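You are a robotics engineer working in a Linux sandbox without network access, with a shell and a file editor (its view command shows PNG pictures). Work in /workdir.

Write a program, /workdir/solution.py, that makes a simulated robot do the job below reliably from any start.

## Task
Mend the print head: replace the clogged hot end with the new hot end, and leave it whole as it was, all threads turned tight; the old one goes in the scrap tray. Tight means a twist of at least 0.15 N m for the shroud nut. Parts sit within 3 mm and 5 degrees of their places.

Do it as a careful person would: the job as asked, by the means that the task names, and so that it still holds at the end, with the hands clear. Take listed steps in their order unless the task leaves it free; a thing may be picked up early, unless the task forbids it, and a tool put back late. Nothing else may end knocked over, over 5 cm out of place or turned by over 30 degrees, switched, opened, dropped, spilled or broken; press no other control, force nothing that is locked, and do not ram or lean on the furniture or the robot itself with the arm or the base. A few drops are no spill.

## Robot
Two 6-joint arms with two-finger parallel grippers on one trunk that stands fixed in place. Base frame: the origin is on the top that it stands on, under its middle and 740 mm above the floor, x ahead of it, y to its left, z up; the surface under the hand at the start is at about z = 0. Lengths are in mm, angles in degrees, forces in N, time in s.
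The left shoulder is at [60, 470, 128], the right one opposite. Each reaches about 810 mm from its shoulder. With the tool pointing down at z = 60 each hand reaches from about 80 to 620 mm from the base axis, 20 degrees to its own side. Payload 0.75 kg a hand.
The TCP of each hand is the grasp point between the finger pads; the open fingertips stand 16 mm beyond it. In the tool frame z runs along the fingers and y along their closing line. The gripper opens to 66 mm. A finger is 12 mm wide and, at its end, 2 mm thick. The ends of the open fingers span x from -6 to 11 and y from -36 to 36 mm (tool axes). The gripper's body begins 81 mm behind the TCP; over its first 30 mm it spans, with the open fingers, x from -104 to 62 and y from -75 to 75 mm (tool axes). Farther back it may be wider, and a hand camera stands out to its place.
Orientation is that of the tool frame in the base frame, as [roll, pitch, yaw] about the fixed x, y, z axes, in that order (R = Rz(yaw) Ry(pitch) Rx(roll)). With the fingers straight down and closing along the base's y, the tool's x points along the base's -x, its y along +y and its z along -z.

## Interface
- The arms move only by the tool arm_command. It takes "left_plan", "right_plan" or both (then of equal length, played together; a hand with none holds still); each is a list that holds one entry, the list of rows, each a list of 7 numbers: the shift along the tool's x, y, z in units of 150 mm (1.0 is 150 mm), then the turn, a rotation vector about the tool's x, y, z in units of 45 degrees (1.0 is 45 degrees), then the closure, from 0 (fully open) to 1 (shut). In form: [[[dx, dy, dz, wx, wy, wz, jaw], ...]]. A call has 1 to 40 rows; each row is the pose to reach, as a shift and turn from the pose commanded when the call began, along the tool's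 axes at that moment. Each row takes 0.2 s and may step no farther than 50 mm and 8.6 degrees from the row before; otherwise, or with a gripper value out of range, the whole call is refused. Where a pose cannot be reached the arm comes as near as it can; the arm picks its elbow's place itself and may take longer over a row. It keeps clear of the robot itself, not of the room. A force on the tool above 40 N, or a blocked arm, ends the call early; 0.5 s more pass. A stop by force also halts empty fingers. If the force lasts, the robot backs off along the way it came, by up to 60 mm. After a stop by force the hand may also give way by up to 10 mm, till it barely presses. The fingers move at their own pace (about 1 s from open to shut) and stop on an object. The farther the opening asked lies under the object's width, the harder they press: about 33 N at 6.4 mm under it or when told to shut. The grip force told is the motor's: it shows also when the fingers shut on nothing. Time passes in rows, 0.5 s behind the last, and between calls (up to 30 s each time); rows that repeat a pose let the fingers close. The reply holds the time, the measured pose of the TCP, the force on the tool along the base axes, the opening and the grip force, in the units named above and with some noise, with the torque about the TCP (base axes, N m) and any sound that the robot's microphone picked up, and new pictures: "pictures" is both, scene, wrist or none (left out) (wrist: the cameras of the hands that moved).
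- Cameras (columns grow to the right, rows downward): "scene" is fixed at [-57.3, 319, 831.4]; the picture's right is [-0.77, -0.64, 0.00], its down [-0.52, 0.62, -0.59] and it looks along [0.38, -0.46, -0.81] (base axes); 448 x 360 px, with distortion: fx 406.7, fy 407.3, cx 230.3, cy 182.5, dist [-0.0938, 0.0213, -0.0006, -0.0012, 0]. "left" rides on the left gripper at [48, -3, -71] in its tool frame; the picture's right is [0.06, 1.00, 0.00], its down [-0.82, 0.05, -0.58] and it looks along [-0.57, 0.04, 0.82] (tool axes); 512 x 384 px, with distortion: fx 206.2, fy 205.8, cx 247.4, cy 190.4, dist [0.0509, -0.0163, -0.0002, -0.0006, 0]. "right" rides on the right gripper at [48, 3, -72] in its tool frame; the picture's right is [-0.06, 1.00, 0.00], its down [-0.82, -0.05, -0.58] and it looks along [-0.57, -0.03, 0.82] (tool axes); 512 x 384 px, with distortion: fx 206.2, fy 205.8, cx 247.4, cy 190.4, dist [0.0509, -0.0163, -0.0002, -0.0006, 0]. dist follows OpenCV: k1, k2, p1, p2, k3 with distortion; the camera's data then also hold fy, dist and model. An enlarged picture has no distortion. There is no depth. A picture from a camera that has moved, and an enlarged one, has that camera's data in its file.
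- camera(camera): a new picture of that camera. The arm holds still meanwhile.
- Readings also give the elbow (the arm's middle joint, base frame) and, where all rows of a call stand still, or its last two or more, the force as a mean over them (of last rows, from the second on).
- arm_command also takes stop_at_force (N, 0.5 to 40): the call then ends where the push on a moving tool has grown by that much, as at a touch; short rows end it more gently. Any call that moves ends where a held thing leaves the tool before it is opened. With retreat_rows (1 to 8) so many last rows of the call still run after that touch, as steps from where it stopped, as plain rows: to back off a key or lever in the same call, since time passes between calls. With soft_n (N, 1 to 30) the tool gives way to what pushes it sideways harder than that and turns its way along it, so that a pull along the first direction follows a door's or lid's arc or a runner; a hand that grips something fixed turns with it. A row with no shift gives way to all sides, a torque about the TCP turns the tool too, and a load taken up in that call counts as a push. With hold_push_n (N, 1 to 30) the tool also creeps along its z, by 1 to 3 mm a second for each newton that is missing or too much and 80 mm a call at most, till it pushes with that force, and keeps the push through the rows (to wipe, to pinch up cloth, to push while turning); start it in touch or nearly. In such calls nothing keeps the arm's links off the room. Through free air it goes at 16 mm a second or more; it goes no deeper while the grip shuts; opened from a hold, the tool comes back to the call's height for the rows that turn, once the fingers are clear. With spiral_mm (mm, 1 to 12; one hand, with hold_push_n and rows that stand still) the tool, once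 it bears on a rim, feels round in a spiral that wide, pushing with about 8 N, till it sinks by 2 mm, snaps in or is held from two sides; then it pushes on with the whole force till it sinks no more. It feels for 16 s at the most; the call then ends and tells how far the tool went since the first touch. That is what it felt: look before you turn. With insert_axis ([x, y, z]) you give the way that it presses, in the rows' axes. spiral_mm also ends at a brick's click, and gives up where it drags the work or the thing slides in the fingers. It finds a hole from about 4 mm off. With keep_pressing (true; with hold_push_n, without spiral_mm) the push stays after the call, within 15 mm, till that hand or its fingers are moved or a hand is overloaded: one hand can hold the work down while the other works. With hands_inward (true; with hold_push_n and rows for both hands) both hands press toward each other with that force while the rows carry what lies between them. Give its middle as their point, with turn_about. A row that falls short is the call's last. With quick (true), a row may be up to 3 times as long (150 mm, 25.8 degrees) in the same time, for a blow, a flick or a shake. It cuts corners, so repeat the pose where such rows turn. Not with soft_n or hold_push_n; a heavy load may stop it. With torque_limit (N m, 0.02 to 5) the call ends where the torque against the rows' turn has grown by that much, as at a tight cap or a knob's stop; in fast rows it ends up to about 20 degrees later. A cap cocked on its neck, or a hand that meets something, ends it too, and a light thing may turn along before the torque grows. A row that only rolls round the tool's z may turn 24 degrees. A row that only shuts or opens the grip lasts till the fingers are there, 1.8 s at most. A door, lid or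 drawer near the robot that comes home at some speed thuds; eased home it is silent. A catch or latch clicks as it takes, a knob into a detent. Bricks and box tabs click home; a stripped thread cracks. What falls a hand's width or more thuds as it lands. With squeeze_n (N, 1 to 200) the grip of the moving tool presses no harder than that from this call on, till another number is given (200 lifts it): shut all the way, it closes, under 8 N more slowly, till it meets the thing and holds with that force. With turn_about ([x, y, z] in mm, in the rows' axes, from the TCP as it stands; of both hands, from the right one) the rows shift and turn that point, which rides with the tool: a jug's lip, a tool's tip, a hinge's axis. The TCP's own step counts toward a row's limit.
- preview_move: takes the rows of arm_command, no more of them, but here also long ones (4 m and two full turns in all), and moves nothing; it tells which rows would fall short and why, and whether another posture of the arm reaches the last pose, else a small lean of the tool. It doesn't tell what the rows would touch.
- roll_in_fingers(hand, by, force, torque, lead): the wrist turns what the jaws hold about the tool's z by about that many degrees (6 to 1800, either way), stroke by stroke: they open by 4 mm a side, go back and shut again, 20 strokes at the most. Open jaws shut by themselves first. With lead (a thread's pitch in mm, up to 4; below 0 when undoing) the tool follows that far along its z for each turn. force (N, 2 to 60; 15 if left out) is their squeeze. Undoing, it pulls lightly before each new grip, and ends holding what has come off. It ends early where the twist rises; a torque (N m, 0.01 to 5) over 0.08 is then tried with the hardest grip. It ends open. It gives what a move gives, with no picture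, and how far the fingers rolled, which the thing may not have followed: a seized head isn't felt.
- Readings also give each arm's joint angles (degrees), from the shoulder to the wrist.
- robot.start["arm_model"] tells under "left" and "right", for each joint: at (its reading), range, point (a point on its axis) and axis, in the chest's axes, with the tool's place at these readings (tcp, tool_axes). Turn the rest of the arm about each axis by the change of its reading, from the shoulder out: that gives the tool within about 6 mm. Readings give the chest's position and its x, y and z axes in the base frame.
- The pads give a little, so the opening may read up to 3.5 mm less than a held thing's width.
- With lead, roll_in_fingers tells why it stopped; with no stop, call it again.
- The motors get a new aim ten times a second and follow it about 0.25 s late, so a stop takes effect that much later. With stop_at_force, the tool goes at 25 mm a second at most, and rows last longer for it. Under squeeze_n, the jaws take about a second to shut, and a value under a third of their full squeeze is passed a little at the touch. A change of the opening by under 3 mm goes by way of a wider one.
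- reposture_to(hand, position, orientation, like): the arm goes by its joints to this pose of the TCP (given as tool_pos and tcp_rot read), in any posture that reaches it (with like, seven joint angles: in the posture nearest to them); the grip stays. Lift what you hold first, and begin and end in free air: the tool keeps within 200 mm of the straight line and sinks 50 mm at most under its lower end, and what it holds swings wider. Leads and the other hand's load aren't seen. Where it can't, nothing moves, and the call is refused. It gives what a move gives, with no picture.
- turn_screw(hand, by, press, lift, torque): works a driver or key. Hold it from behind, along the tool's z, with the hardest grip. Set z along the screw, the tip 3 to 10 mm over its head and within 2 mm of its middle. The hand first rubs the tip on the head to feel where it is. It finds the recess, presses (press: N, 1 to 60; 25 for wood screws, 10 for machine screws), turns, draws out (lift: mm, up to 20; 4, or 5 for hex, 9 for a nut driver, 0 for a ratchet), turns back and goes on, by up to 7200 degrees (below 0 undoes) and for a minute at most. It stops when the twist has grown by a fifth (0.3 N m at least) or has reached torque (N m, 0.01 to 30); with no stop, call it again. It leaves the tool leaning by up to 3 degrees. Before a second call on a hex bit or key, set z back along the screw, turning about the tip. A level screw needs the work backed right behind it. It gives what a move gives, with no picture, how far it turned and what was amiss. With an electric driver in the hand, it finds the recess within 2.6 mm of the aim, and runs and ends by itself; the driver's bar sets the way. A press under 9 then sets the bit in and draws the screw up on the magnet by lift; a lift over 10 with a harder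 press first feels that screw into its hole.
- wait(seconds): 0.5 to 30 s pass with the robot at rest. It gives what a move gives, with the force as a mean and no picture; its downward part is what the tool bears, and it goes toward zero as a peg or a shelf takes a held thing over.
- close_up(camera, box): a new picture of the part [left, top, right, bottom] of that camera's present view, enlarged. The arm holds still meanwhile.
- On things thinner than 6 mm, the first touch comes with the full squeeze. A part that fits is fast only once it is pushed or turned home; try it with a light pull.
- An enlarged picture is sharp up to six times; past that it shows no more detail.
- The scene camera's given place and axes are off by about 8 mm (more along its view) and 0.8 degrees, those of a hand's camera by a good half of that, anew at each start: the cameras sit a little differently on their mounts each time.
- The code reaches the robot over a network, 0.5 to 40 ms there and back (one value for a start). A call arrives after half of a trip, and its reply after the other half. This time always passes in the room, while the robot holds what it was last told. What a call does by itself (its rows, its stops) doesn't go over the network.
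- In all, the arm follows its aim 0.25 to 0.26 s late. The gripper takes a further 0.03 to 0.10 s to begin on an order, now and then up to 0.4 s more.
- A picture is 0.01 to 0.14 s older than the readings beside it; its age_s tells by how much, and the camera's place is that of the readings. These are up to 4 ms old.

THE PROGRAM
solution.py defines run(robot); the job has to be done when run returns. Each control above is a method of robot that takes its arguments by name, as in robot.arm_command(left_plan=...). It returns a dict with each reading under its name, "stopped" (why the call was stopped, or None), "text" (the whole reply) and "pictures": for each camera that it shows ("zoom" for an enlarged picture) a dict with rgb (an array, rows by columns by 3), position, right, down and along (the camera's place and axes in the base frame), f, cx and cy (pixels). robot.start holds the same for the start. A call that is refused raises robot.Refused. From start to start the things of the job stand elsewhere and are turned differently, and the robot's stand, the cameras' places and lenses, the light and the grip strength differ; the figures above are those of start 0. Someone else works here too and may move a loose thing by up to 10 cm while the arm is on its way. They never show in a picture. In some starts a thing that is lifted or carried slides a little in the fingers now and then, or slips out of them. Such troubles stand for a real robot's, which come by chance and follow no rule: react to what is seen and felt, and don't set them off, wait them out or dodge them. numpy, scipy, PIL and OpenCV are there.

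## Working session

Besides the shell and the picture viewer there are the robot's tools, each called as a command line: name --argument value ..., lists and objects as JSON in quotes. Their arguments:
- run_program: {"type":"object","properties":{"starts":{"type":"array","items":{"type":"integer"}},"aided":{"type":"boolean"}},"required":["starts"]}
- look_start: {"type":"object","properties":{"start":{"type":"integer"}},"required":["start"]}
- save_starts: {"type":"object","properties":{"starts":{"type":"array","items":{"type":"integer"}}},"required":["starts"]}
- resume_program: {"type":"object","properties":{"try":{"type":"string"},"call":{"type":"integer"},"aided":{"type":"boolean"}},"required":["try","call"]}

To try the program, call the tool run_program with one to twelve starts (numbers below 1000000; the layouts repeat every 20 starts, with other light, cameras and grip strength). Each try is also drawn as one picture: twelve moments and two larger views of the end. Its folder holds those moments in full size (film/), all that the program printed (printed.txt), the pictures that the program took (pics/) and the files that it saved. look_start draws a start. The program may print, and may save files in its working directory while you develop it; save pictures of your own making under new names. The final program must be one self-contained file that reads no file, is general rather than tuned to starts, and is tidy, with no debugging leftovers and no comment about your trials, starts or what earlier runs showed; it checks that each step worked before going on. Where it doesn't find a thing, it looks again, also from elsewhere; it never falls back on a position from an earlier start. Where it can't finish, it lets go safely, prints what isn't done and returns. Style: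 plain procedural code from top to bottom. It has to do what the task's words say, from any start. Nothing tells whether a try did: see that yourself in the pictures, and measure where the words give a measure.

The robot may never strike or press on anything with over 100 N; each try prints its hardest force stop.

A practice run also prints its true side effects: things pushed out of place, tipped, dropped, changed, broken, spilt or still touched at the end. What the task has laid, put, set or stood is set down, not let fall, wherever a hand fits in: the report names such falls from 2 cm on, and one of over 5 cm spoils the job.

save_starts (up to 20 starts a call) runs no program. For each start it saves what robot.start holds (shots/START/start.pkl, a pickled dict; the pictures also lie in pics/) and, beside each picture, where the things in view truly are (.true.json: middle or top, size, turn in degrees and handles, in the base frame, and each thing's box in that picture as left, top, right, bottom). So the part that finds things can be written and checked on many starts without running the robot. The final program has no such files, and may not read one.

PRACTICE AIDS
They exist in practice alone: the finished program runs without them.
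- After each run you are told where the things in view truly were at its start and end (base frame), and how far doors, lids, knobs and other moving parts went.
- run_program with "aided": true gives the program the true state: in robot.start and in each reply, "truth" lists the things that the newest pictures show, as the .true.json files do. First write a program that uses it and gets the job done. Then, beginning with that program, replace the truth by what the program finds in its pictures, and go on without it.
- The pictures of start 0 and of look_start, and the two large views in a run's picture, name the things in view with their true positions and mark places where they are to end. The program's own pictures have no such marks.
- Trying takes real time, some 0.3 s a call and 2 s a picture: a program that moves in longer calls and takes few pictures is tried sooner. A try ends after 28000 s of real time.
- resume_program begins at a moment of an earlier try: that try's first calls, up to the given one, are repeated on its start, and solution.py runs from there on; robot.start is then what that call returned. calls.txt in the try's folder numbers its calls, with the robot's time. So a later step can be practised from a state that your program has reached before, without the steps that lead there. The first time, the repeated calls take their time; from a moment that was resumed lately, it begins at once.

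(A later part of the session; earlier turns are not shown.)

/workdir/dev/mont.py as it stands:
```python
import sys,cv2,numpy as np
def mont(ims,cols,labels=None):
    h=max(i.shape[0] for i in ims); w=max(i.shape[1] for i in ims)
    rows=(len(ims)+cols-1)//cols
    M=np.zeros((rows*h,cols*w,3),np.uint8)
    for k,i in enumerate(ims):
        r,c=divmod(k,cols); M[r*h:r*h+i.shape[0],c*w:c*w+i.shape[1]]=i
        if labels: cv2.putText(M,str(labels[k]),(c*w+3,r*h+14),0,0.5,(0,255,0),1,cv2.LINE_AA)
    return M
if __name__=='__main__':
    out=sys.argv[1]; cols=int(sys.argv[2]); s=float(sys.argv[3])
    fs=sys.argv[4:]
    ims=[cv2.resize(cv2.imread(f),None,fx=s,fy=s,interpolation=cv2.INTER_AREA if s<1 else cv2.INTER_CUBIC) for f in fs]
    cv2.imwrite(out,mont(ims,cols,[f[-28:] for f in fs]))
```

run_program --starts '[0]' --aided true

```text
start 0: the program ran to its end; ended at 32 s after 39 calls; force stops 0; side effects: none; picture: runs/003_start0/film.png
truly, at the start (base frame, mm): new hot end middle [399.0, -24.0, 11.0], turned 178.0 degrees; neck clamp middle [307.0, 60.0, 43.0], turned -90.0 degrees; cooling fan middle [279.0, 60.0, 46.0], turned -90.0 degrees; fan shroud middle [282.0, 60.0, 46.0], turned -90.0 degrees; shroud nut middle [307.0, 89.0, 62.0], turned -90.0 degrees; shroud nut middle [307.0, 31.0, 62.0], turned -90.0 degrees; clogged hot end middle [275.0, 60.0, 29.0], turned -90.0 degrees; scrap top [252.0, -220.0, 4.0], turned -117.0 degrees; scrap tray middle [252.0, -220.0, 12.0], turned -117.0 degrees; leaflet middle [566.0, 5.0, 133.0], turned -94.0 degrees
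truly, at the end (base frame, mm): new hot end middle [399.0, -24.0, 11.0], turned 178.0 degrees; neck clamp middle [307.0, 60.0, 43.0], turned -90.0 degrees; cooling fan middle [279.0, 60.0, 46.0], turned -90.0 degrees; fan shroud middle [282.0, 60.0, 46.0], turned -90.0 degrees; shroud nut middle [307.0, 89.0, 62.0], turned -90.0 degrees; shroud nut middle [307.0, 31.0, 62.0], turned -90.0 degrees; clogged hot end middle [275.0, 60.0, 29.0], turned -90.0 degrees; scrap top [252.0, -220.0, 4.0], turned -117.0 degrees; scrap tray middle [252.0, -220.0, 12.0], turned -117.0 degrees; leaflet middle [566.0, 5.0, 133.0], turned -94.0 degrees
: [-0.0, -0.0, 127.9]
chest axes: [[1.0, 0.0, 0.0], [0.0, 1.0, 0.0], [0.0, 0.0, 1.0]] dict_keys(['stopped', 'text', 'clock', 'left_tool_pos', 'left_tcp_rot', 'left_wrist_force', 'left_torque', 'left_opening', 'left_finger_force', 'left_joint angles', 'left_elbow', 'right_tool_pos', 'right_tcp_rot', 'right_wrist_force', 'right_torque', 'right_opening', 'right_finger_force', 'right_joint angles', 'right_elbow', "right joints allow a turn about the tool's z of", 'chest position', 'chest axes', 'truth', 'pictures'])
 left t 4.2 pos [269.8  58.4 184.1] err [-0.2 -1.6  4.1] rot [ 0.1 -0.2 -0.3] F [2.0, -2.4, 2.0] T [0.14, 0.11, 0.03] op 66.0 0.1 q [63.1, 20.8, 0.0, 69.9, -0.2, 89.4, 62.8] None
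 left t 5.8 pos [252.2  59.  127.4] err [ 2.2 -1.  -2.6] rot [0.6 0.  0.1] F [2.5, -6.0, 1.5] T [0.14, 0.03, 0.0] op 66.0 0.1 q [65.0, 20.7, 0.0, 81.0, -0.2, 78.9, 65.0] None
 left t 7.2 pos [278.9  63.1 112.1] err [-1.1  3.1  2.1] rot [0.3 0.  0.1] F [-2.7, 3.7, 0.2] T [0.14, 0.05, 0.02] op 66.0 0.0 q [61.8, 22.8, 0.0, 80.6, -0.1, 76.8, 61.9] None
 left t 10.8 pos [280.3  60.6 110.7] err [0.3 0.6 0.7] rot [-0.  -0.2 -0.2] F [0.0, -0.6, 0.9] T [0.06, 0.0, -0.02] op 66.0 0.0 q [61.8, 23.1, 0.0, 80.3, -0.1, 76.4, 151.6] None
 left t 14.0 pos [280.   61.2 110.8] err [0.  1.2 0.8] rot [ 0.2 -0.2  0.3] F [-1.5, 3.9, -1.0] T [-0.14, -0.06, 0.0] op 66.0 0.1 q [61.8, 23.2, 0.0, 80.3, -0.2, 76.6, 62.1] None
 left t 17.5 pos [280.4  60.5 111.1] err [0.4 0.5 1.1] rot [ 0.  -0.3  0.5] F [-1.3, 2.4, -0.4] T [-0.09, 0.01, 0.03] op 66.0 0.0 q [61.8, 23.2, 0.0, 80.2, -0.3, 76.6, -27.7] None
 left t 21.3 pos [320.4  59.5 131.8] err [ 0.4 -0.5  1.8] rot [-0.25 -0.3  -0.13] F [1.3, -1.0, -0.4] T [0.1, 0.06, -0.05] op 66.0 0.1 q [47.6, 45.3, 0.0, 44.9, 27.2, 112.3, 52.8] None
 left t 24.1 pos [241.3  59.6  94.1] err [ 1.3 -0.4 -5.9] rot [ 0.91 -0.1   0.02] F [1.1, -6.0, -0.1] T [0.08, 0.02, 0.05] op 66.0 0.1 q [76.9, 18.0, 0.0, 95.6, -27.6, 64.1, 88.4] None
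 left t 26.6 pos [269.3  62.  180.8] err [-0.7  2.   0.8] rot [ 0.  -0.4  0. ] F [-2.4, 4.9, -2.1] T [-0.1, -0.07, -0.01] op 0.0 26.1 q [63.0, 19.9, 0.0, 71.9, -0.3, 88.0, 62.9] None
 left t 29.9 pos [268.9  62.  180.8] err [-1.1  2.   0.8] rot [-0.  -0.1 -0.1] F [-0.4, 1.2, 0.0] T [-0.12, -0.09, 0.02] op 33.0 0.0 q [62.9, 20.0, 0.0, 71.8, -0.1, 88.2, 62.8] None
 left t 32.2 pos [269.8  61.7 180.7] err [-0.2  1.7  0.7] rot [-0.1 -0.4 -0.1] F [1.3, -3.9, 1.4] T [0.12, 0.09, 0.03] op 66.0 0.1 q [63.0, 19.9, 0.0, 71.9, -0.3, 87.9, 62.8] None
```

```bash
cd /workdir; ls runs/003_start0; head -30 runs/003_start0/printed.txt; cat > dev/mv.py <<'E'
import cv2,glob,sys
sys.path.insert(0,'dev')
from mont import mont
run=sys.argv[1]; cols=int(sys.argv[2]); ids=[]
for a in sys.argv[3:]:
    if '-' in a: x,y=a.split('-'); ids+=range(int(x),int(y)+1)
    else: ids.append(int(a))
d=glob.glob(f'runs/{run}*')[0]
ims=[cv2.rotate(cv2.imread(glob.glob(f'{d}/**/s{i:03d}.png',recursive=True)[0]),cv2.ROTATE_180) for i in ids]
cv2.imwrite('dev/m1.png',mont(ims,cols,ids))
E
python3 dev/mv.py 003 3 0-5; cp dev/m1.png dev/m2.png;  python3 dev/mv.py 003 4 6-19; cp dev/m1.png dev/m3.png; python3 dev/mv.py 003 3 20-25
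```

```text
calls.txt
film
film.png
log.pkl
pics
printed.txt
s000.png
s001.png
s002.png
s003.png
s004.png
s005.png
s006.png
s007.png
s008.png
s009.png
s010.png
s011.png
s012.png
s013.png
s014.png
s015.png
s016.png
s017.png
s018.png
s019.png
s020.png
s021.png
s022.png
s023.png
s024.png
s025.png
s026.png
solution.py
 right t 2.3 pos [ 251.8 -299.1  248.7] err [ 1.8  0.9 -1.3] rot [ 0.1  0.2 -0.1] F [2.2, 2.1, 2.9] T [-0.11, 0.02, -0.03] op 66.0 0.1 q [41.5, -19.2, 0.0, 105.8, 0.2, 93.5, 41.6] None
clock: 2.3
left_tool_pos: [334.3, 112.7, 272.2]
left_tcp_rot: [179.3, -0.6, 179.7]
left_wrist_force: [-1.3, 2.2, -3.6]
left_torque: [-0.1, -0.07, -0.01]
left_opening: 66.0
left_finger_force: 0.0
left_joint angles: [52.5, 21.8, 0.0, 51.2, 0.1, 107.9, 52.2]
left_elbow: [162.1, 338.1, 384.1]
right_tool_pos: [251.8, -299.1, 248.7]
right_tcp_rot: [179.9, -0.2, 179.9]
right_wrist_force: [2.2, 2.1, 2.9]
right_torque: [-0.11, 0.02, -0.03]
right_opening: 66.0
right_finger_force: 0.1
right_joint angles: [41.5, -19.2, 0.0, 105.8, 0.2, 93.5, 41.6]
right_elbow: [28.2, -498.0, 430.9]
right joints allow a turn about the tool's z of: [130.0, -210.0]
chest position: [-0.0, -0.0, 127.9]
chest axes: [[1.0, 0.0, 0.0], [0.0, 1.0, 0.0], [0.0, 0.0, 1.0]] dict_keys(['stopped', 'text', 'clock', 'left_tool_pos', 'left_tcp_rot', 'left_wrist_force', 'left_torque', 'left_opening', 'left_finger_force', 'left_joint angles', 'left_elbow', 'right_tool_pos', 'right_tcp_rot', 'right_wrist_force', 'right_torque', 'right_opening', 'right_finger_force', 'right_joint angles', 'right_elbow', "right joints allow a turn about the tool's z of", 'chest position', 'chest axes', 'truth', 'pictures'])
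 left t 4.2 pos [269.8  58.4 184.1] err [-0.2 -1.6  4.1] rot [ 0.1 -0.2 -0.3] F [2.0, -2.4, 2.0] T [0.14, 0.11, 0.03] op 66.0 0.1 q [63.1, 20.8, 0.0, 69.9, -0.2, 89.4, 62.8] None
 left t 5.8 pos [252.2  59.  127.4] err [ 2.2 -1.  -2.6] rot [0.6 0.  0.1] F [2.5, -6.0, 1.5] T [0.14, 0.03, 0.0] op 66.0 0.1 q [65.0, 20.7, 0.0, 81.0, -0.2, 78.9, 65.0] None
 left t 7.2 pos [278.9  63.1 112.1] err [-1.1  3.1  2.1] rot [0.3 0.  0.1] F [-2.7, 3.7, 0.2] T [0.14, 0.05, 0.02] op 66.0 0.0 q [61.8, 22.8, 0.0, 80.6, -0.1, 76.8, 61.9] None
 left t 10.8 pos [280.3  60.6 110.7] err [0.3 0.6 0.7] rot [-0.  -0.2 -0.2] F [0.0, -0.6, 0.9] T [0.06, 0.0, -0.02] op 66.0 0.0 q [61.8, 23.1, 0.0, 80.3, -0.1, 76.4, 151.6] None
 left t 14.0 pos [280.   61.2 110.8] err [0.  1.2 0.8] rot [ 0.2 -0.2  0.3] F [-1.5, 3.9, -1.0] T [-0.14, -0.06, 0.0] op 66.0 0.1 q [61.8, 23.2, 0.0, 80.3, -0.2, 76.6, 62.1] None
 left t 17.5 pos [280.4  60.5 111.1] err [0.4 0.5 1.1] rot [ 0.  -0.3  0.5] F [-1.3, 2.4, -0.4] T [-0.09, 0.01, 0.03] op 66.0 0.0 q [61.8, 23.2, 0.0, 80.2, -0.3, 76.6, -27.7] None
 left t 21.3 pos [320.4  59.5 131.8] err [ 0.4 -0.5  1.8] rot [-0.25 -0.3  -0.13] F [1.3, -1.0, -0.4] T [0.1, 0.06, -0.05] op 66.0 0.1 q [47.6, 45.3, 0.0, 44.9, 27.2, 112.3, 52.8] None
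 left t 24.1 pos [241.3  59.6  94.1] err [ 1.3 -0.4 -5.9] rot [ 0.91 -0.1   0.02] F [1.1, -6.0, -0.1] T [0.08, 0.02, 0.05] op 66.0 0.1 q [76.9, 18.0, 0.0, 95.6, -27.6, 64.1, 88.4] None
 left t 26.6 pos [269.3  62.  180.8] err [-0.7  2.   0.8] rot [ 0.  -0.4  0. ] F [-2.4, 4.9, -2.1] T [-0.1, -0.07, -0.01] op 0.0 26.1 q [63.0, 19.9, 0.0, 71.9, -0.3, 88.0, 62.9] None
```

View /workdir/dev/m2.png

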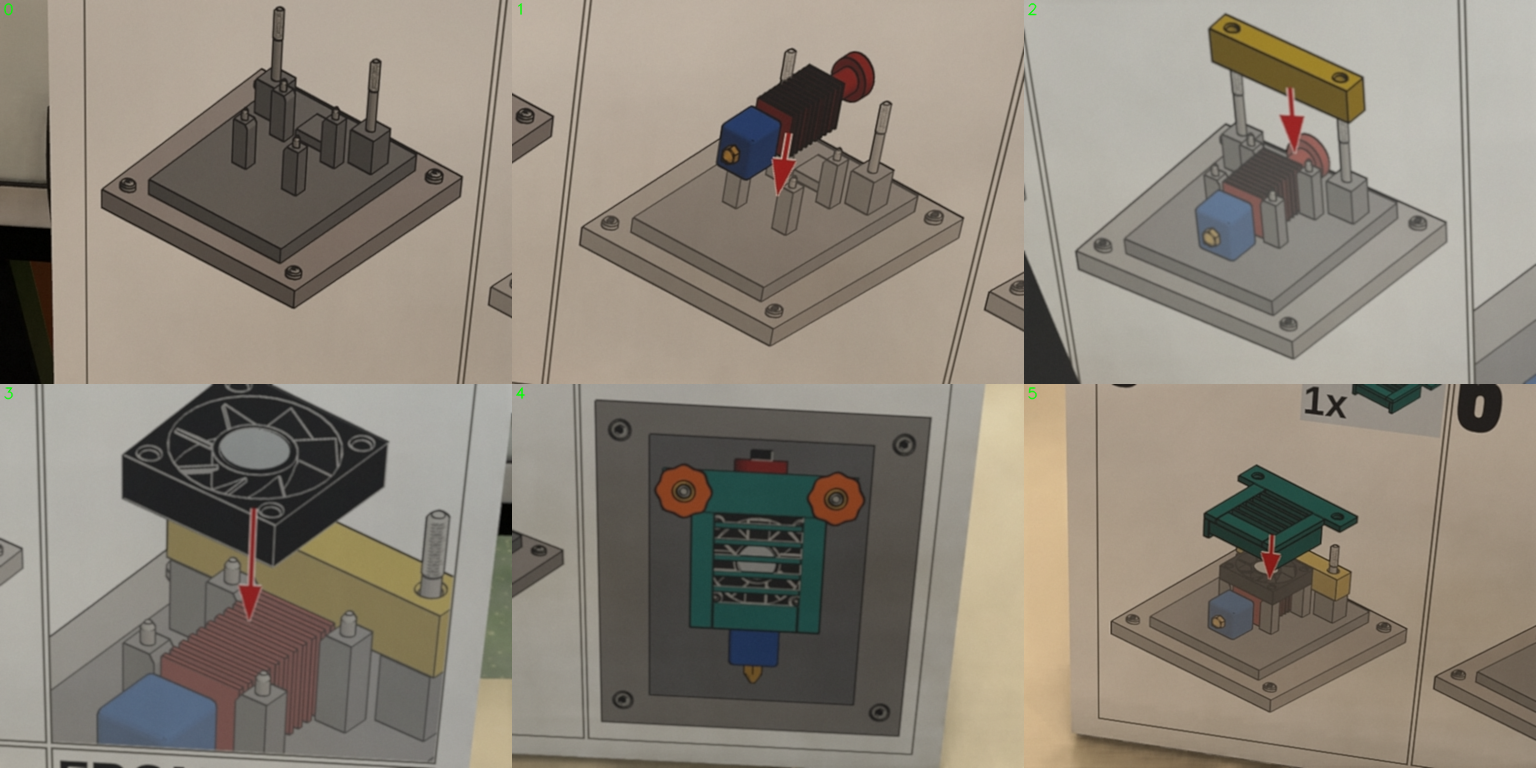

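View /workdir/dev/m3.png

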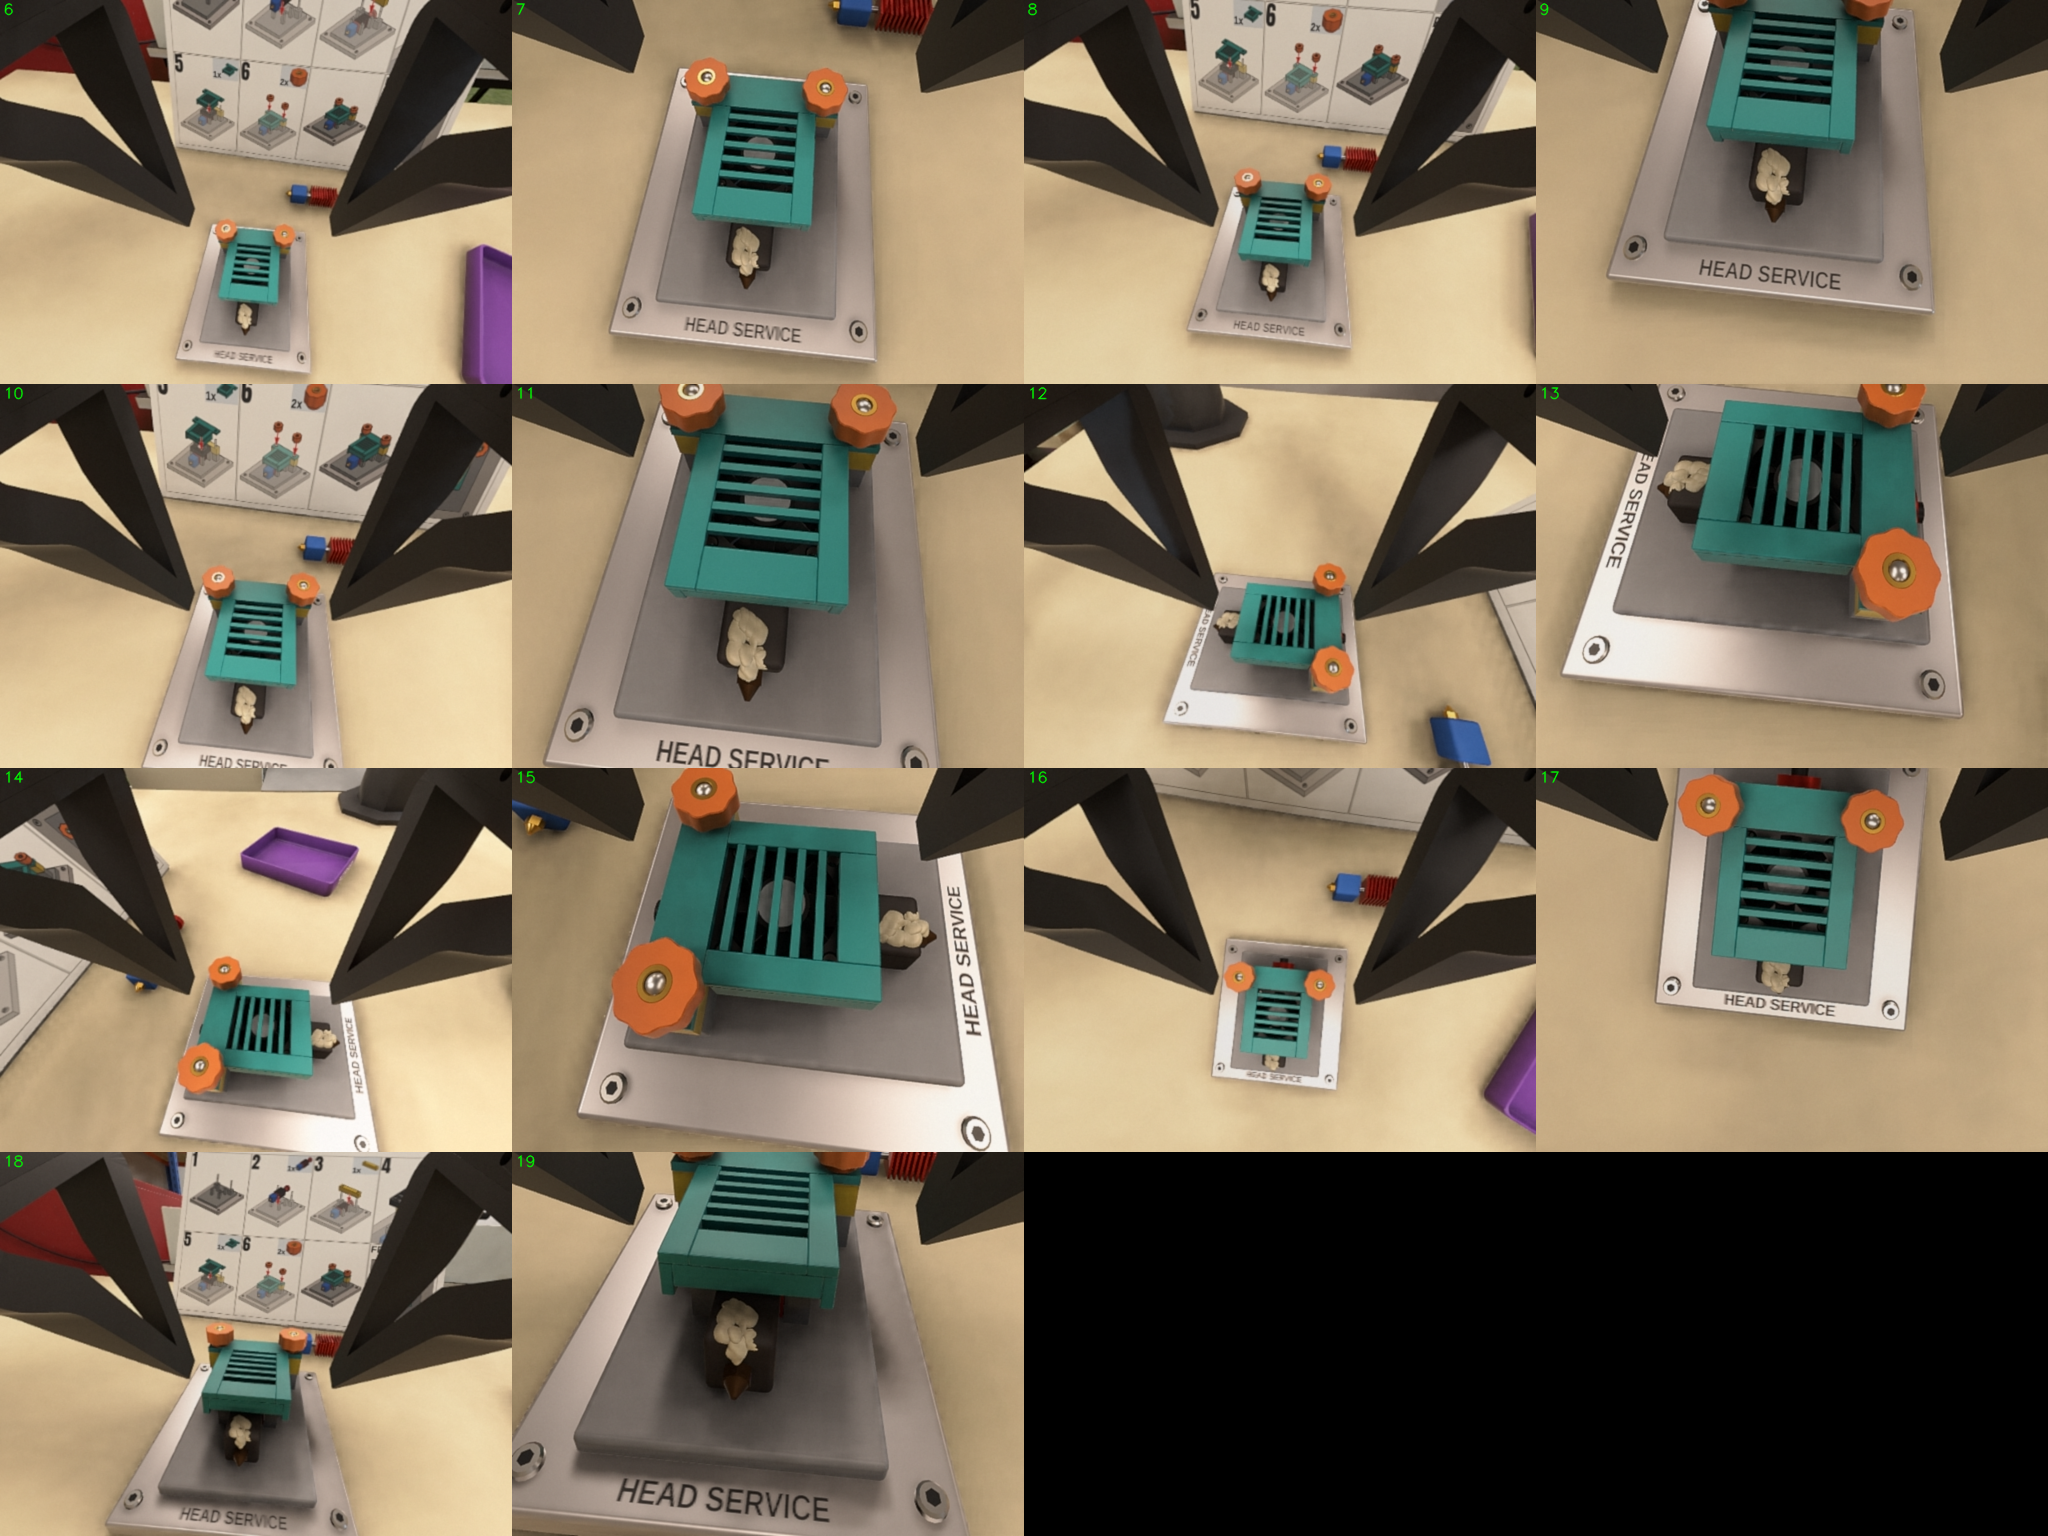

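View /workdir/dev/m1.png

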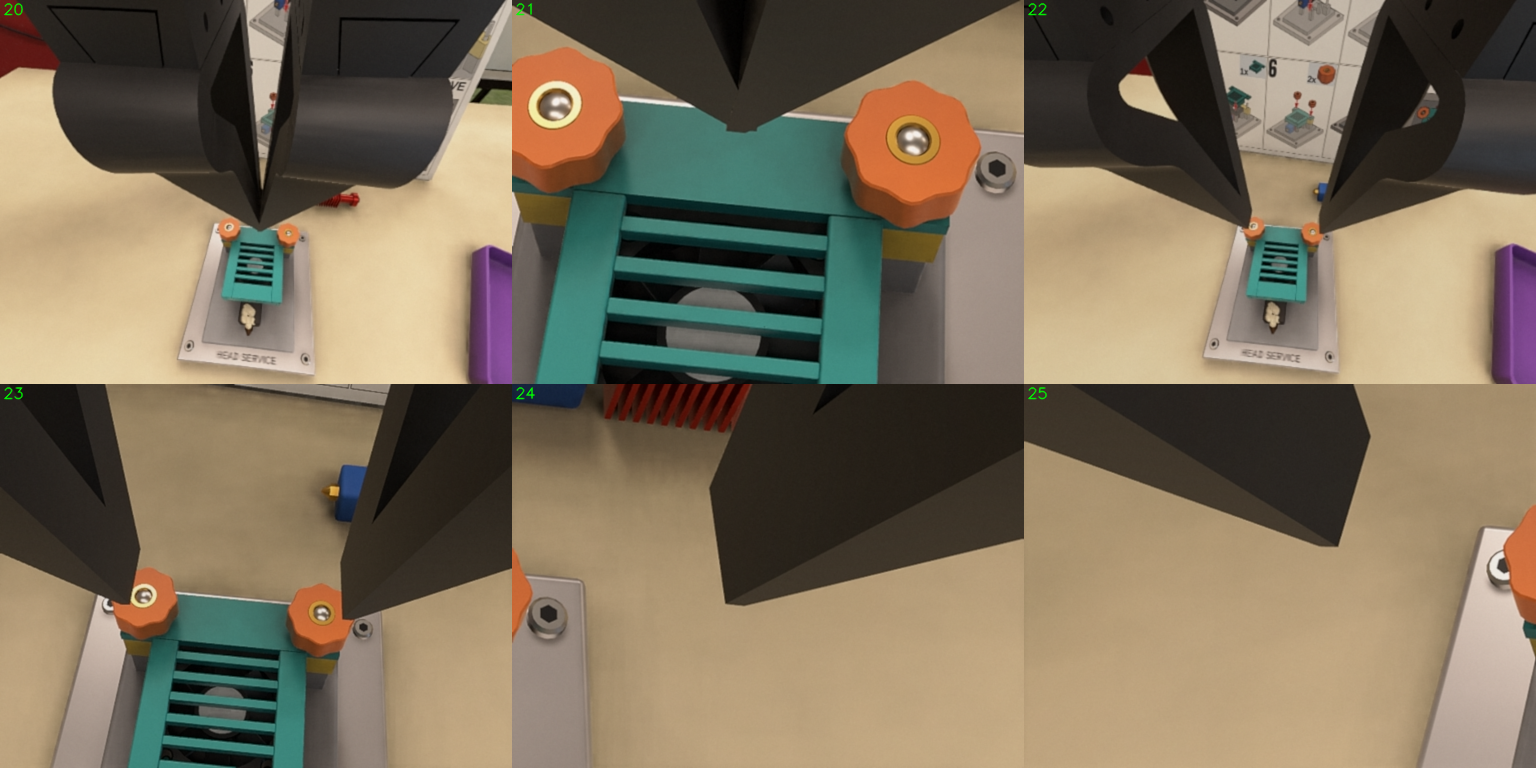

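```bash
cd /workdir; cat > dev/ba0.py <<'E'
import pickle,numpy as np
from scipy.optimize import least_squares
from scipy.spatial.transform import Rotation as Rot
np.set_printoptions(precision=1,suppress=True,linewidth=200)
L=pickle.load(open('runs/003_start0/log.pkl','rb'))
obs={7:dict(nl=(707,77),nr=(826,88),pnl=(610,331),pnr=(876,359),pfr=(868,85),pfl=(679,69),snl=(631,306),snr=(858,331),sfr=(855,97),unl=(657,298),unr=(834,317),hl=(694,213),hr=(812,225)),
9:dict(pnl=(1607,276),pnr=(1933,310),pfr=(1914,9),snl=(1634,247),snr=(1911,276),sfr=(1899,21),unl=(1665,238),unr=(1882,260),hl=(1707,123),hr=(1854,139)),
11:dict(nl=(691,390),nr=(863,405),snl=(578,724),sfr=(892,435),pfr=(907,423),unl=(615,714),unr=(880,743),hl=(666,585),hr=(848,604)),
13:dict(nl=(1893,389),nr=(1899,571),pnr=(1562,674),pfr=(1963,716),pfl=(1934,405),snr=(1596,649),sfr=(1933,684),snl=(1676,393),unr=(1614,608),ufr=(1930,643),hr=(1693,545),hl=(1725,401)),
15:dict(nl=(655,984),nr=(703,790),pfl=(580,1113),sfl=(613,1087),snl=(976,1133),unl=(964,1083),ufl=(625,1046),hl=(880,1001),hr=(875,831),unr=(918,815)),
17:dict(nl=(1709,805),nr=(1872,821),pnl=(1656,1002),pnr=(1904,1029),snl=(1671,986),snr=(1891,1010),unl=(1694,986),unr=(1869,1005),hl=(1712,953),hr=(1846,968)),
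19:dict(snl=(526,1460),snr=(933,1498),sfl=(664,1200),sfr=(875,1218),unl=(575,1436),unr=(887,1470),hl=(659,1250),hr=(838,1267))}
known=dict(nl=(0,29,69),nr=(0,-29,69))
free=dict(pnl=(-105,62,10),pnr=(-105,-62,10),pfl=(45,62,10),pfr=(45,-62,10),snl=(-96,54,13),snr=(-96,-54,13),sfl=(36,54,13),sfr=(36,-54,13),unl=(-90,42,18),unr=(-90,-42,18),ufl=(30,42,18),ufr=(30,-42,18),hl=(-59,24,55),hr=(-59,-24,55))
ids=list(obs)
def pts(g):
    P=dict(known)
    for s,k in((1,'l'),(-1,'r')):
        P['pn'+k]=(g[0],s*g[2],g[3]);P['pf'+k]=(g[1],s*g[2],g[3]);P['sn'+k]=(g[4],s*g[6],g[7]);P['sf'+k]=(g[5],s*g[6],g[7]);P['un'+k]=(g[8],s*g[10],g[11]);P['uf'+k]=(g[9],s*g[10],g[11]);P['h'+k]=(g[12],s*g[13],g[14])
    return P
def res(x):
    P=pts(x[:15]);r=[]
    for j,i in enumerate(ids):
        p=L[i]['pic'];R=Rot.from_rotvec(x[15+6*j+3:15+6*j+6],degrees=True).as_matrix()@np.c_[p['right'],p['down'],p['along']];c=p['position']+x[15+6*j:15+6*j+3]-[307,60,0]
        for k,(u,v) in obs[i].items():
            u=511-u%512;v=383-v%384;q=R.T@(np.array(P[k])-c);r+=[p['f']*q[0]/q[2]+p['cx']-u,p['f']*q[1]/q[2]+p['cy']-v]
    return r
s=least_squares(res,np.r_[-105,45,62,10,-96,36,54,13,-90,30,42,18,-59,24,55,np.zeros(42)])
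print(s.x[:15],np.std(s.fun));print(s.x[15:].reshape(-1,6))
print(L[6]['pic'],L[7]['pic'],L[21]['pic'])
E
python3 dev/ba0.py
```

```text
[-103.9   36.    62.9    6.2  -93.7   25.7   54.9    9.1  -89.5   23.3   42.9   14.8  -58.    25.9   54.8] 2.532626352971629
[[-5.6 -4.5  4.6 -2.2 -1.2  1.7]
 [-4.8 -5.3  2.8 -2.1 -0.8  1.5]
 [-4.3 -5.2  2.  -1.9 -1.   1.5]
 [-3.6 -3.8  5.2 -2.3 -2.9  1.7]
 [-6.8 -8.8  1.4  1.9 -1.6  0.6]
 [-7.  -6.1  3.1 -0.  -2.5  2.5]
 [-7.1 -6.   3.2 -2.9  0.4  0.3]]
{'position': array([221.6,  54.9, 255.3]), 'right': array([-0.1,  1. ,  0. ]), 'down': array([0.8, 0. , 0.6]), 'along': array([ 0.6,  0. , -0.8]), 'f': 206.2, 'cx': 247.4, 'cy': 190.4, 'fy': 205.8, 'dist': array([ 0.1, -0. , -0. , -0. ,  0. ]), 'model': 'radial', 'age_s': 0.042} {'position': array([221.6,  54.9, 255.3]), 'right': array([-0.1,  1. ,  0. ]), 'down': array([0.8, 0. , 0.6]), 'along': array([ 0.6,  0. , -0.8]), 'f': 419.3, 'cx': 238.9, 'cy': 378.5, 'age_s': 0.038} {'position': array([221.3,  58.4, 251.7]), 'right': array([-0.1,  1. ,  0. ]), 'down': array([0.8, 0. , 0.6]), 'along': array([ 0.6,  0. , -0.8]), 'f': 1244.6, 'cx': 255.2, 'cy': 482.6, 'age_s': 0.041}
```

save_starts --starts '[20,21,22,23,24,25,26,27,28,29,30,31,32,33,34,35,36,37,38,39]'

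```text
shots/20: start.pkl, pics/000_scene.true.json, pics/000_right.true.json, pics/000_left.true.json
shots/21: start.pkl, pics/000_scene.true.json, pics/000_right.true.json, pics/000_left.true.json
shots/22: start.pkl, pics/000_scene.true.json, pics/000_right.true.json, pics/000_left.true.json
shots/23: start.pkl, pics/000_scene.true.json, pics/000_right.true.json, pics/000_left.true.json
shots/24: start.pkl, pics/000_scene.true.json, pics/000_right.true.json, pics/000_left.true.json
shots/25: start.pkl, pics/000_scene.true.json, pics/000_right.true.json, pics/000_left.true.json
shots/26: start.pkl, pics/000_scene.true.json, pics/000_right.true.json, pics/000_left.true.json
shots/27: start.pkl, pics/000_scene.true.json, pics/000_right.true.json, pics/000_left.true.json
shots/28: start.pkl, pics/000_scene.true.json, pics/000_right.true.json, pics/000_left.true.json
shots/29: start.pkl, pics/000_scene.true.json, pics/000_right.true.json, pics/000_left.true.json
shots/30: start.pkl, pics/000_scene.true.json, pics/000_right.true.json, pics/000_left.true.json
shots/31: start.pkl, pics/000_scene.true.json, pics/000_right.true.json, pics/000_left.true.json
shots/32: start.pkl, pics/000_scene.true.json, pics/000_right.true.json, pics/000_left.true.json
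shots/33: start.pkl, pics/000_scene.true.json, pics/000_right.true.json, pics/000_left.true.json
shots/34: start.pkl, pics/000_scene.true.json, pics/000_right.true.json, pics/000_left.true.json
shots/35: start.pkl, pics/000_scene.true.json, pics/000_right.true.json, pics/000_left.true.json
shots/36: start.pkl, pics/000_scene.true.json, pics/000_right.true.json, pics/000_left.true.json
shots/37: start.pkl, pics/000_scene.true.json, pics/000_right.true.json, pics/000_left.true.json
shots/38: start.pkl, pics/000_scene.true.json, pics/000_right.true.json, pics/000_left.true.json
shots/39: start.pkl, pics/000_scene.true.json, pics/000_right.true.json, pics/000_left.true.json
```

```bash
cd /workdir; python3 -c "
import json,pickle,numpy as np
from scipy.spatial.transform import Rotation as Rot
np.set_printoptions(precision=2,suppress=True,linewidth=200)
for i in [0,20,1,21,5,25,12,32,18,38]:
    T={}
    for c in ['scene','left','right']:
        for t in json.load(open(f'shots/{i}/pics/000_{c}.true.json'))['things']:
            T.setdefault(t['name'],t)
    d=pickle.load(open(f'shots/{i}/start.pkl','rb'))
    s=f'{i:2d} '
    for n in ['neck clamp','new hot end','scrap tray']:
        t=T.get(n); s+=f\"{t['centre'][:2]} {t['yaw']:5.0f} | \" if t else 'none |'
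    o=[]
    for h in ['left','right']:
        p=d['pictures'][h];R=Rot.from_euler('xyz',d[h+'_tcp_rot'],degrees=True).as_matrix()
        o+=[R.T@(p['position']-d[h+'_tool_pos']),Rot.from_matrix(R.T@np.c_[p['right'],p['down'],p['along']]).as_euler('xyz',degrees=True)]
    print(s,*o,p['f'],p['cx'],p['dist'][:1], d['arm_model']['left']['point'][0])
"; python3 - <<'E'
import cv2,sys
sys.path.insert(0,'/workdir/dev')
from mont import mont
ims=[cv2.resize(cv2.rotate(cv2.imread(f'/workdir/shots/{i}/pics/000_left.png'),cv2.ROTATE_180),None,fx=.6,fy=.6,interpolation=cv2.INTER_AREA) for i in range(20,40)]
cv2.imwrite('/workdir/dev/m1.png',mont(ims,5,list(range(20,40))))
E
```

```text
 0 [307.0, 60.0]   -90 | [399.0, -24.0]   178 | [252.0, -220.0]  -117 |  [ 47.73  -3.37 -71.45] [-35.13   0.06  86.52] [ 48.13   2.38 -70.83] [-35.15   0.12  93.43] 206.2 247.4 [0.05] [60.0, 470.0, -48.0]
20 [307.0, 60.0]   -90 | [399.0, -24.0]   178 | [252.0, -220.0]  -117 |  [ 47.54  -3.21 -71.55] [-35.18  -0.03  86.61] [ 47.83   2.48 -71.24] [-35.11  -0.01  93.38] 206.2 247.4 [0.05] [60.0, 470.0, -48.0]
 1 [307.0, 60.0]   -90 | [262.0, -40.0]  -129 | [183.0, -189.0]    40 |  [ 47.54  -1.97 -70.94] [-35.13   0.    86.55] [ 47.38   3.4  -71.11] [-35.12   0.08  93.47] 206.2 247.4 [0.05] [60.0, 470.0, -48.0]
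21 [307.0, 60.0]   -90 | [262.0, -40.0]  -129 | [183.0, -189.0]    40 |  [ 48.44  -3.01 -71.14] [-35.11   0.06  86.59] [ 47.98   2.72 -71.  ] [-35.05  -0.04  93.42] 206.2 247.4 [0.05] [60.0, 470.0, -48.0]
 5 [207.0, 60.0]   -90 | [195.0, -86.0]   -82 | [30.0, -167.0]   147 |  [ 46.66  -3.19 -71.18] [-35.18   0.03  86.54] [ 46.9    2.78 -70.93] [-35.15   0.04  93.44] 206.2 247.4 [0.05] [60.0, 470.0, -48.0]
25 [207.0, 60.0]   -90 | [195.0, -86.0]   -82 | [30.0, -167.0]   147 |  [ 48.26  -2.69 -71.35] [-35.05   0.09  86.67] [ 48.4    2.89 -70.72] [-35.03   0.13  93.45] 206.2 247.4 [0.05] [60.0, 470.0, -48.0]
12 [357.0, 10.0]   -90 | [289.0, -122.0]    87 | [352.0, -297.0]   -91 |  [ 48.41  -3.15 -71.24] [-35.11  -0.08  86.65] [ 48.1    2.98 -71.02] [-35.08  -0.07  93.48] 206.2 247.4 [0.05] [60.0, 470.0, -48.0]
32 [357.0, 10.0]   -90 | [289.0, -122.0]    87 | [352.0, -297.0]   -91 |  [ 46.83  -2.92 -71.57] [-35.04  -0.16  86.57] [ 47.16   2.64 -71.35] [-35.06  -0.1   93.38] 206.2 247.4 [0.05] [60.0, 470.0, -48.0]
18 [257.0, 10.0]   -90 | [48.0, -104.0]   173 | [310.0, -160.0]   -33 |  [ 48.08  -2.88 -71.28] [-35.11  -0.14  86.59] [ 48.1    2.71 -70.81] [-35.01  -0.15  93.51] 206.2 247.4 [0.05] [60.0, 470.0, -48.0]
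38 [257.0, 10.0]   -90 | [48.0, -104.0]   173 | [310.0, -160.0]   -33 |  [ 46.65  -3.37 -71.48] [-35.19  -0.01  86.59] [ 47.43   2.33 -70.63] [-35.12  -0.02  93.43] 206.2 247.4 [0.05] [60.0, 470.0, -48.0]
```

View /workdir/dev/m1.png

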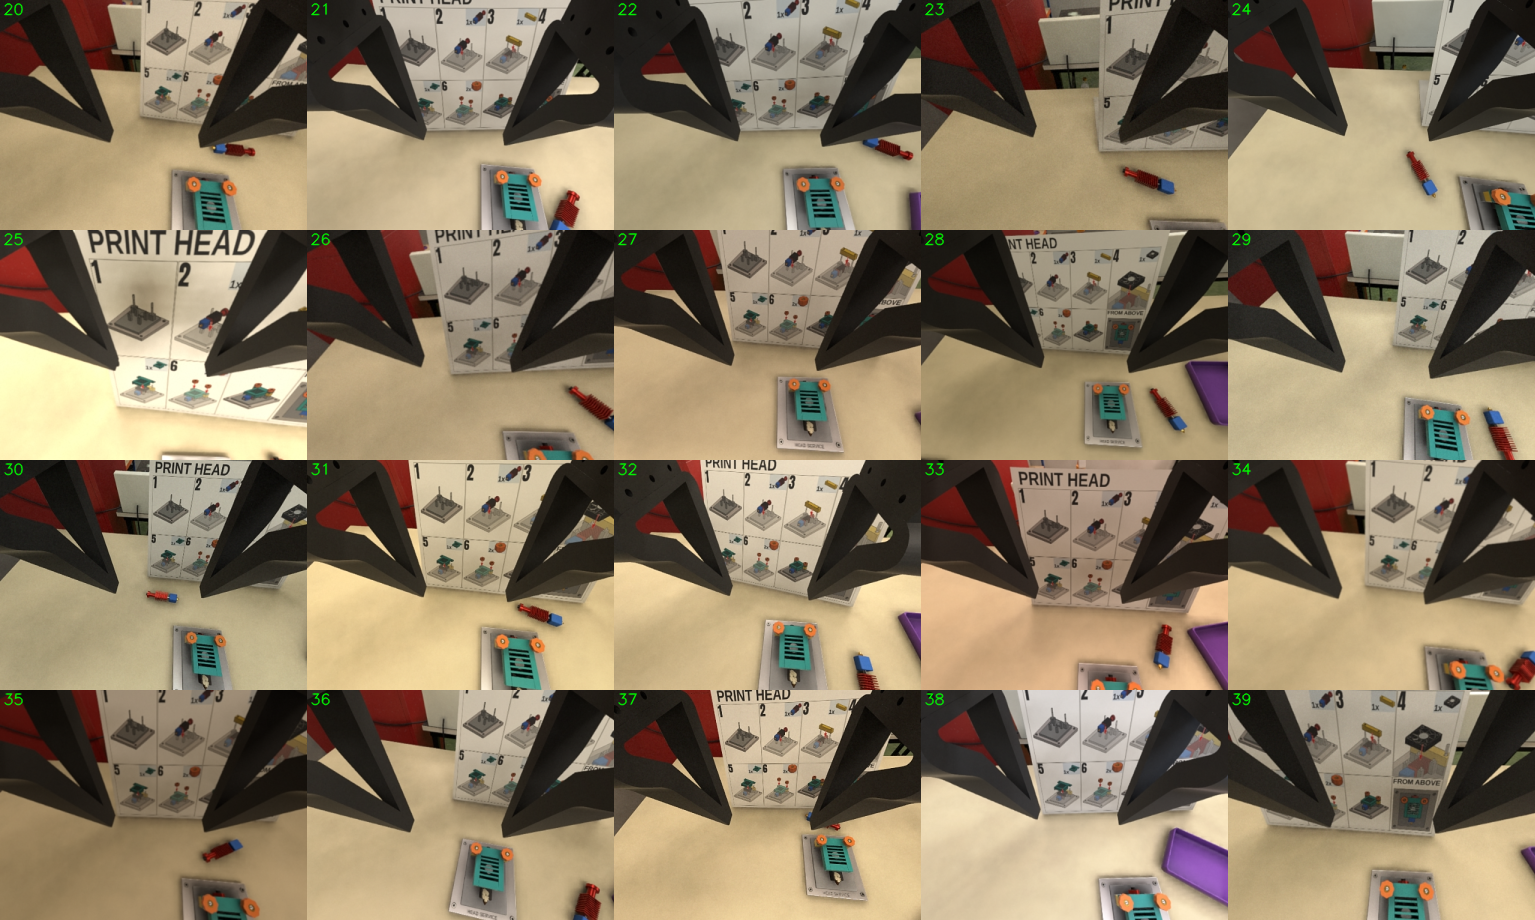

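```bash
cd /workdir; python3 - <<'E'
import cv2,numpy as np
np.set_printoptions(linewidth=200,precision=2,suppress=True)
def px(i,u,v,run='003_start0'):
    im=cv2.rotate(cv2.imread(f'runs/{run}/s{i:03d}.png'),cv2.ROTATE_180)[:,:,::-1]
    return im[v-2:v+3,u-2:u+3].reshape(-1,3).mean(0)
for n,a in dict(table=(7,50,200),plate=(7,140,220),upper=(7,170,270),teal=(7,240,205),teal_side=(19,240,120),orange=(21,400,190),orange_side=(21,400,218),yellow=(21,30,208),finger=(24,400,130),finger2=(24,350,50),blue=(24,30,10),hub=(21,200,345),old=(19,250,210),blob=(19,225,170),purple=(14,300,100)).items():
    c=px(*a);l=np.log(c+15);print(n,c,np.array([l[0]-l[1],l[2]-l[1],l.mean()]))
im=cv2.rotate(cv2.imread('runs/003_start0/s007.png'),cv2.ROTATE_180)
print(im[200,100:135,::-1].T)
a=cv2.resize(im[50:130,150:250],None,fx=6,fy=6,interpolation=cv2.INTER_NEAREST);b=cv2.resize(im[270:350,85:185],None,fx=6,fy=6,interpolation=cv2.INTER_NEAREST)
cv2.imwrite('dev/m1.png',np.hstack([a,b]))
E
```

```text
table [197.44 170.44 131.32] [ 0.14 -0.24  5.19]
plate [164.48 148.24 136.92] [ 0.09 -0.07  5.1 ]
upper [134.72 123.76 116.24] [ 0.08 -0.06  4.94]
teal [ 62.96 140.88 129.8 ] [-0.69 -0.07  4.79]
teal_side [24.24 55.44 42.48] [-0.59 -0.2   3.99]
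orange [219.36 114.4   57.32] [ 0.59 -0.58  4.87]
orange_side [135.8   70.88  38.6 ] [ 0.56 -0.47  4.48]
yellow [96.92 76.64 31.08] [ 0.2  -0.69  4.36]
finger [59.24 50.76 39.76] [ 0.12 -0.18  4.17]
finger2 [37.88 31.52 23.76] [ 0.13 -0.18  3.82]
blue [21.36 35.52 59.12] [-0.33  0.38  3.94]
hub [103.68 101.16  95.84] [ 0.02 -0.05  4.75]
old [26.84 20.4  15.56] [ 0.17 -0.15  3.57]
blob [89.08 75.44 55.16] [ 0.14 -0.25  4.47]
purple [152.12  91.36 169.56] [0.45 0.55 5.  ]
[[197 198 199 200 200 199 198 197 196 196 196 195 195 195 193 192 193 194 192 189 188 186 181 178 176 171 167 166 164 160 149 136 142 162 165]
 [170 170 172 173 173 171 171 171 170 171 171 170 169 167 166 165 166 167 165 163 163 160 157 154 150 147 144 143 142 139 128 117 125 146 149]
 [131 131 133 133 133 132 132 131 131 131 131 131 130 130 128 127 128 129 127 126 126 124 120 118 115 112 109 110 109 108 103  98 111 135 139]]
```

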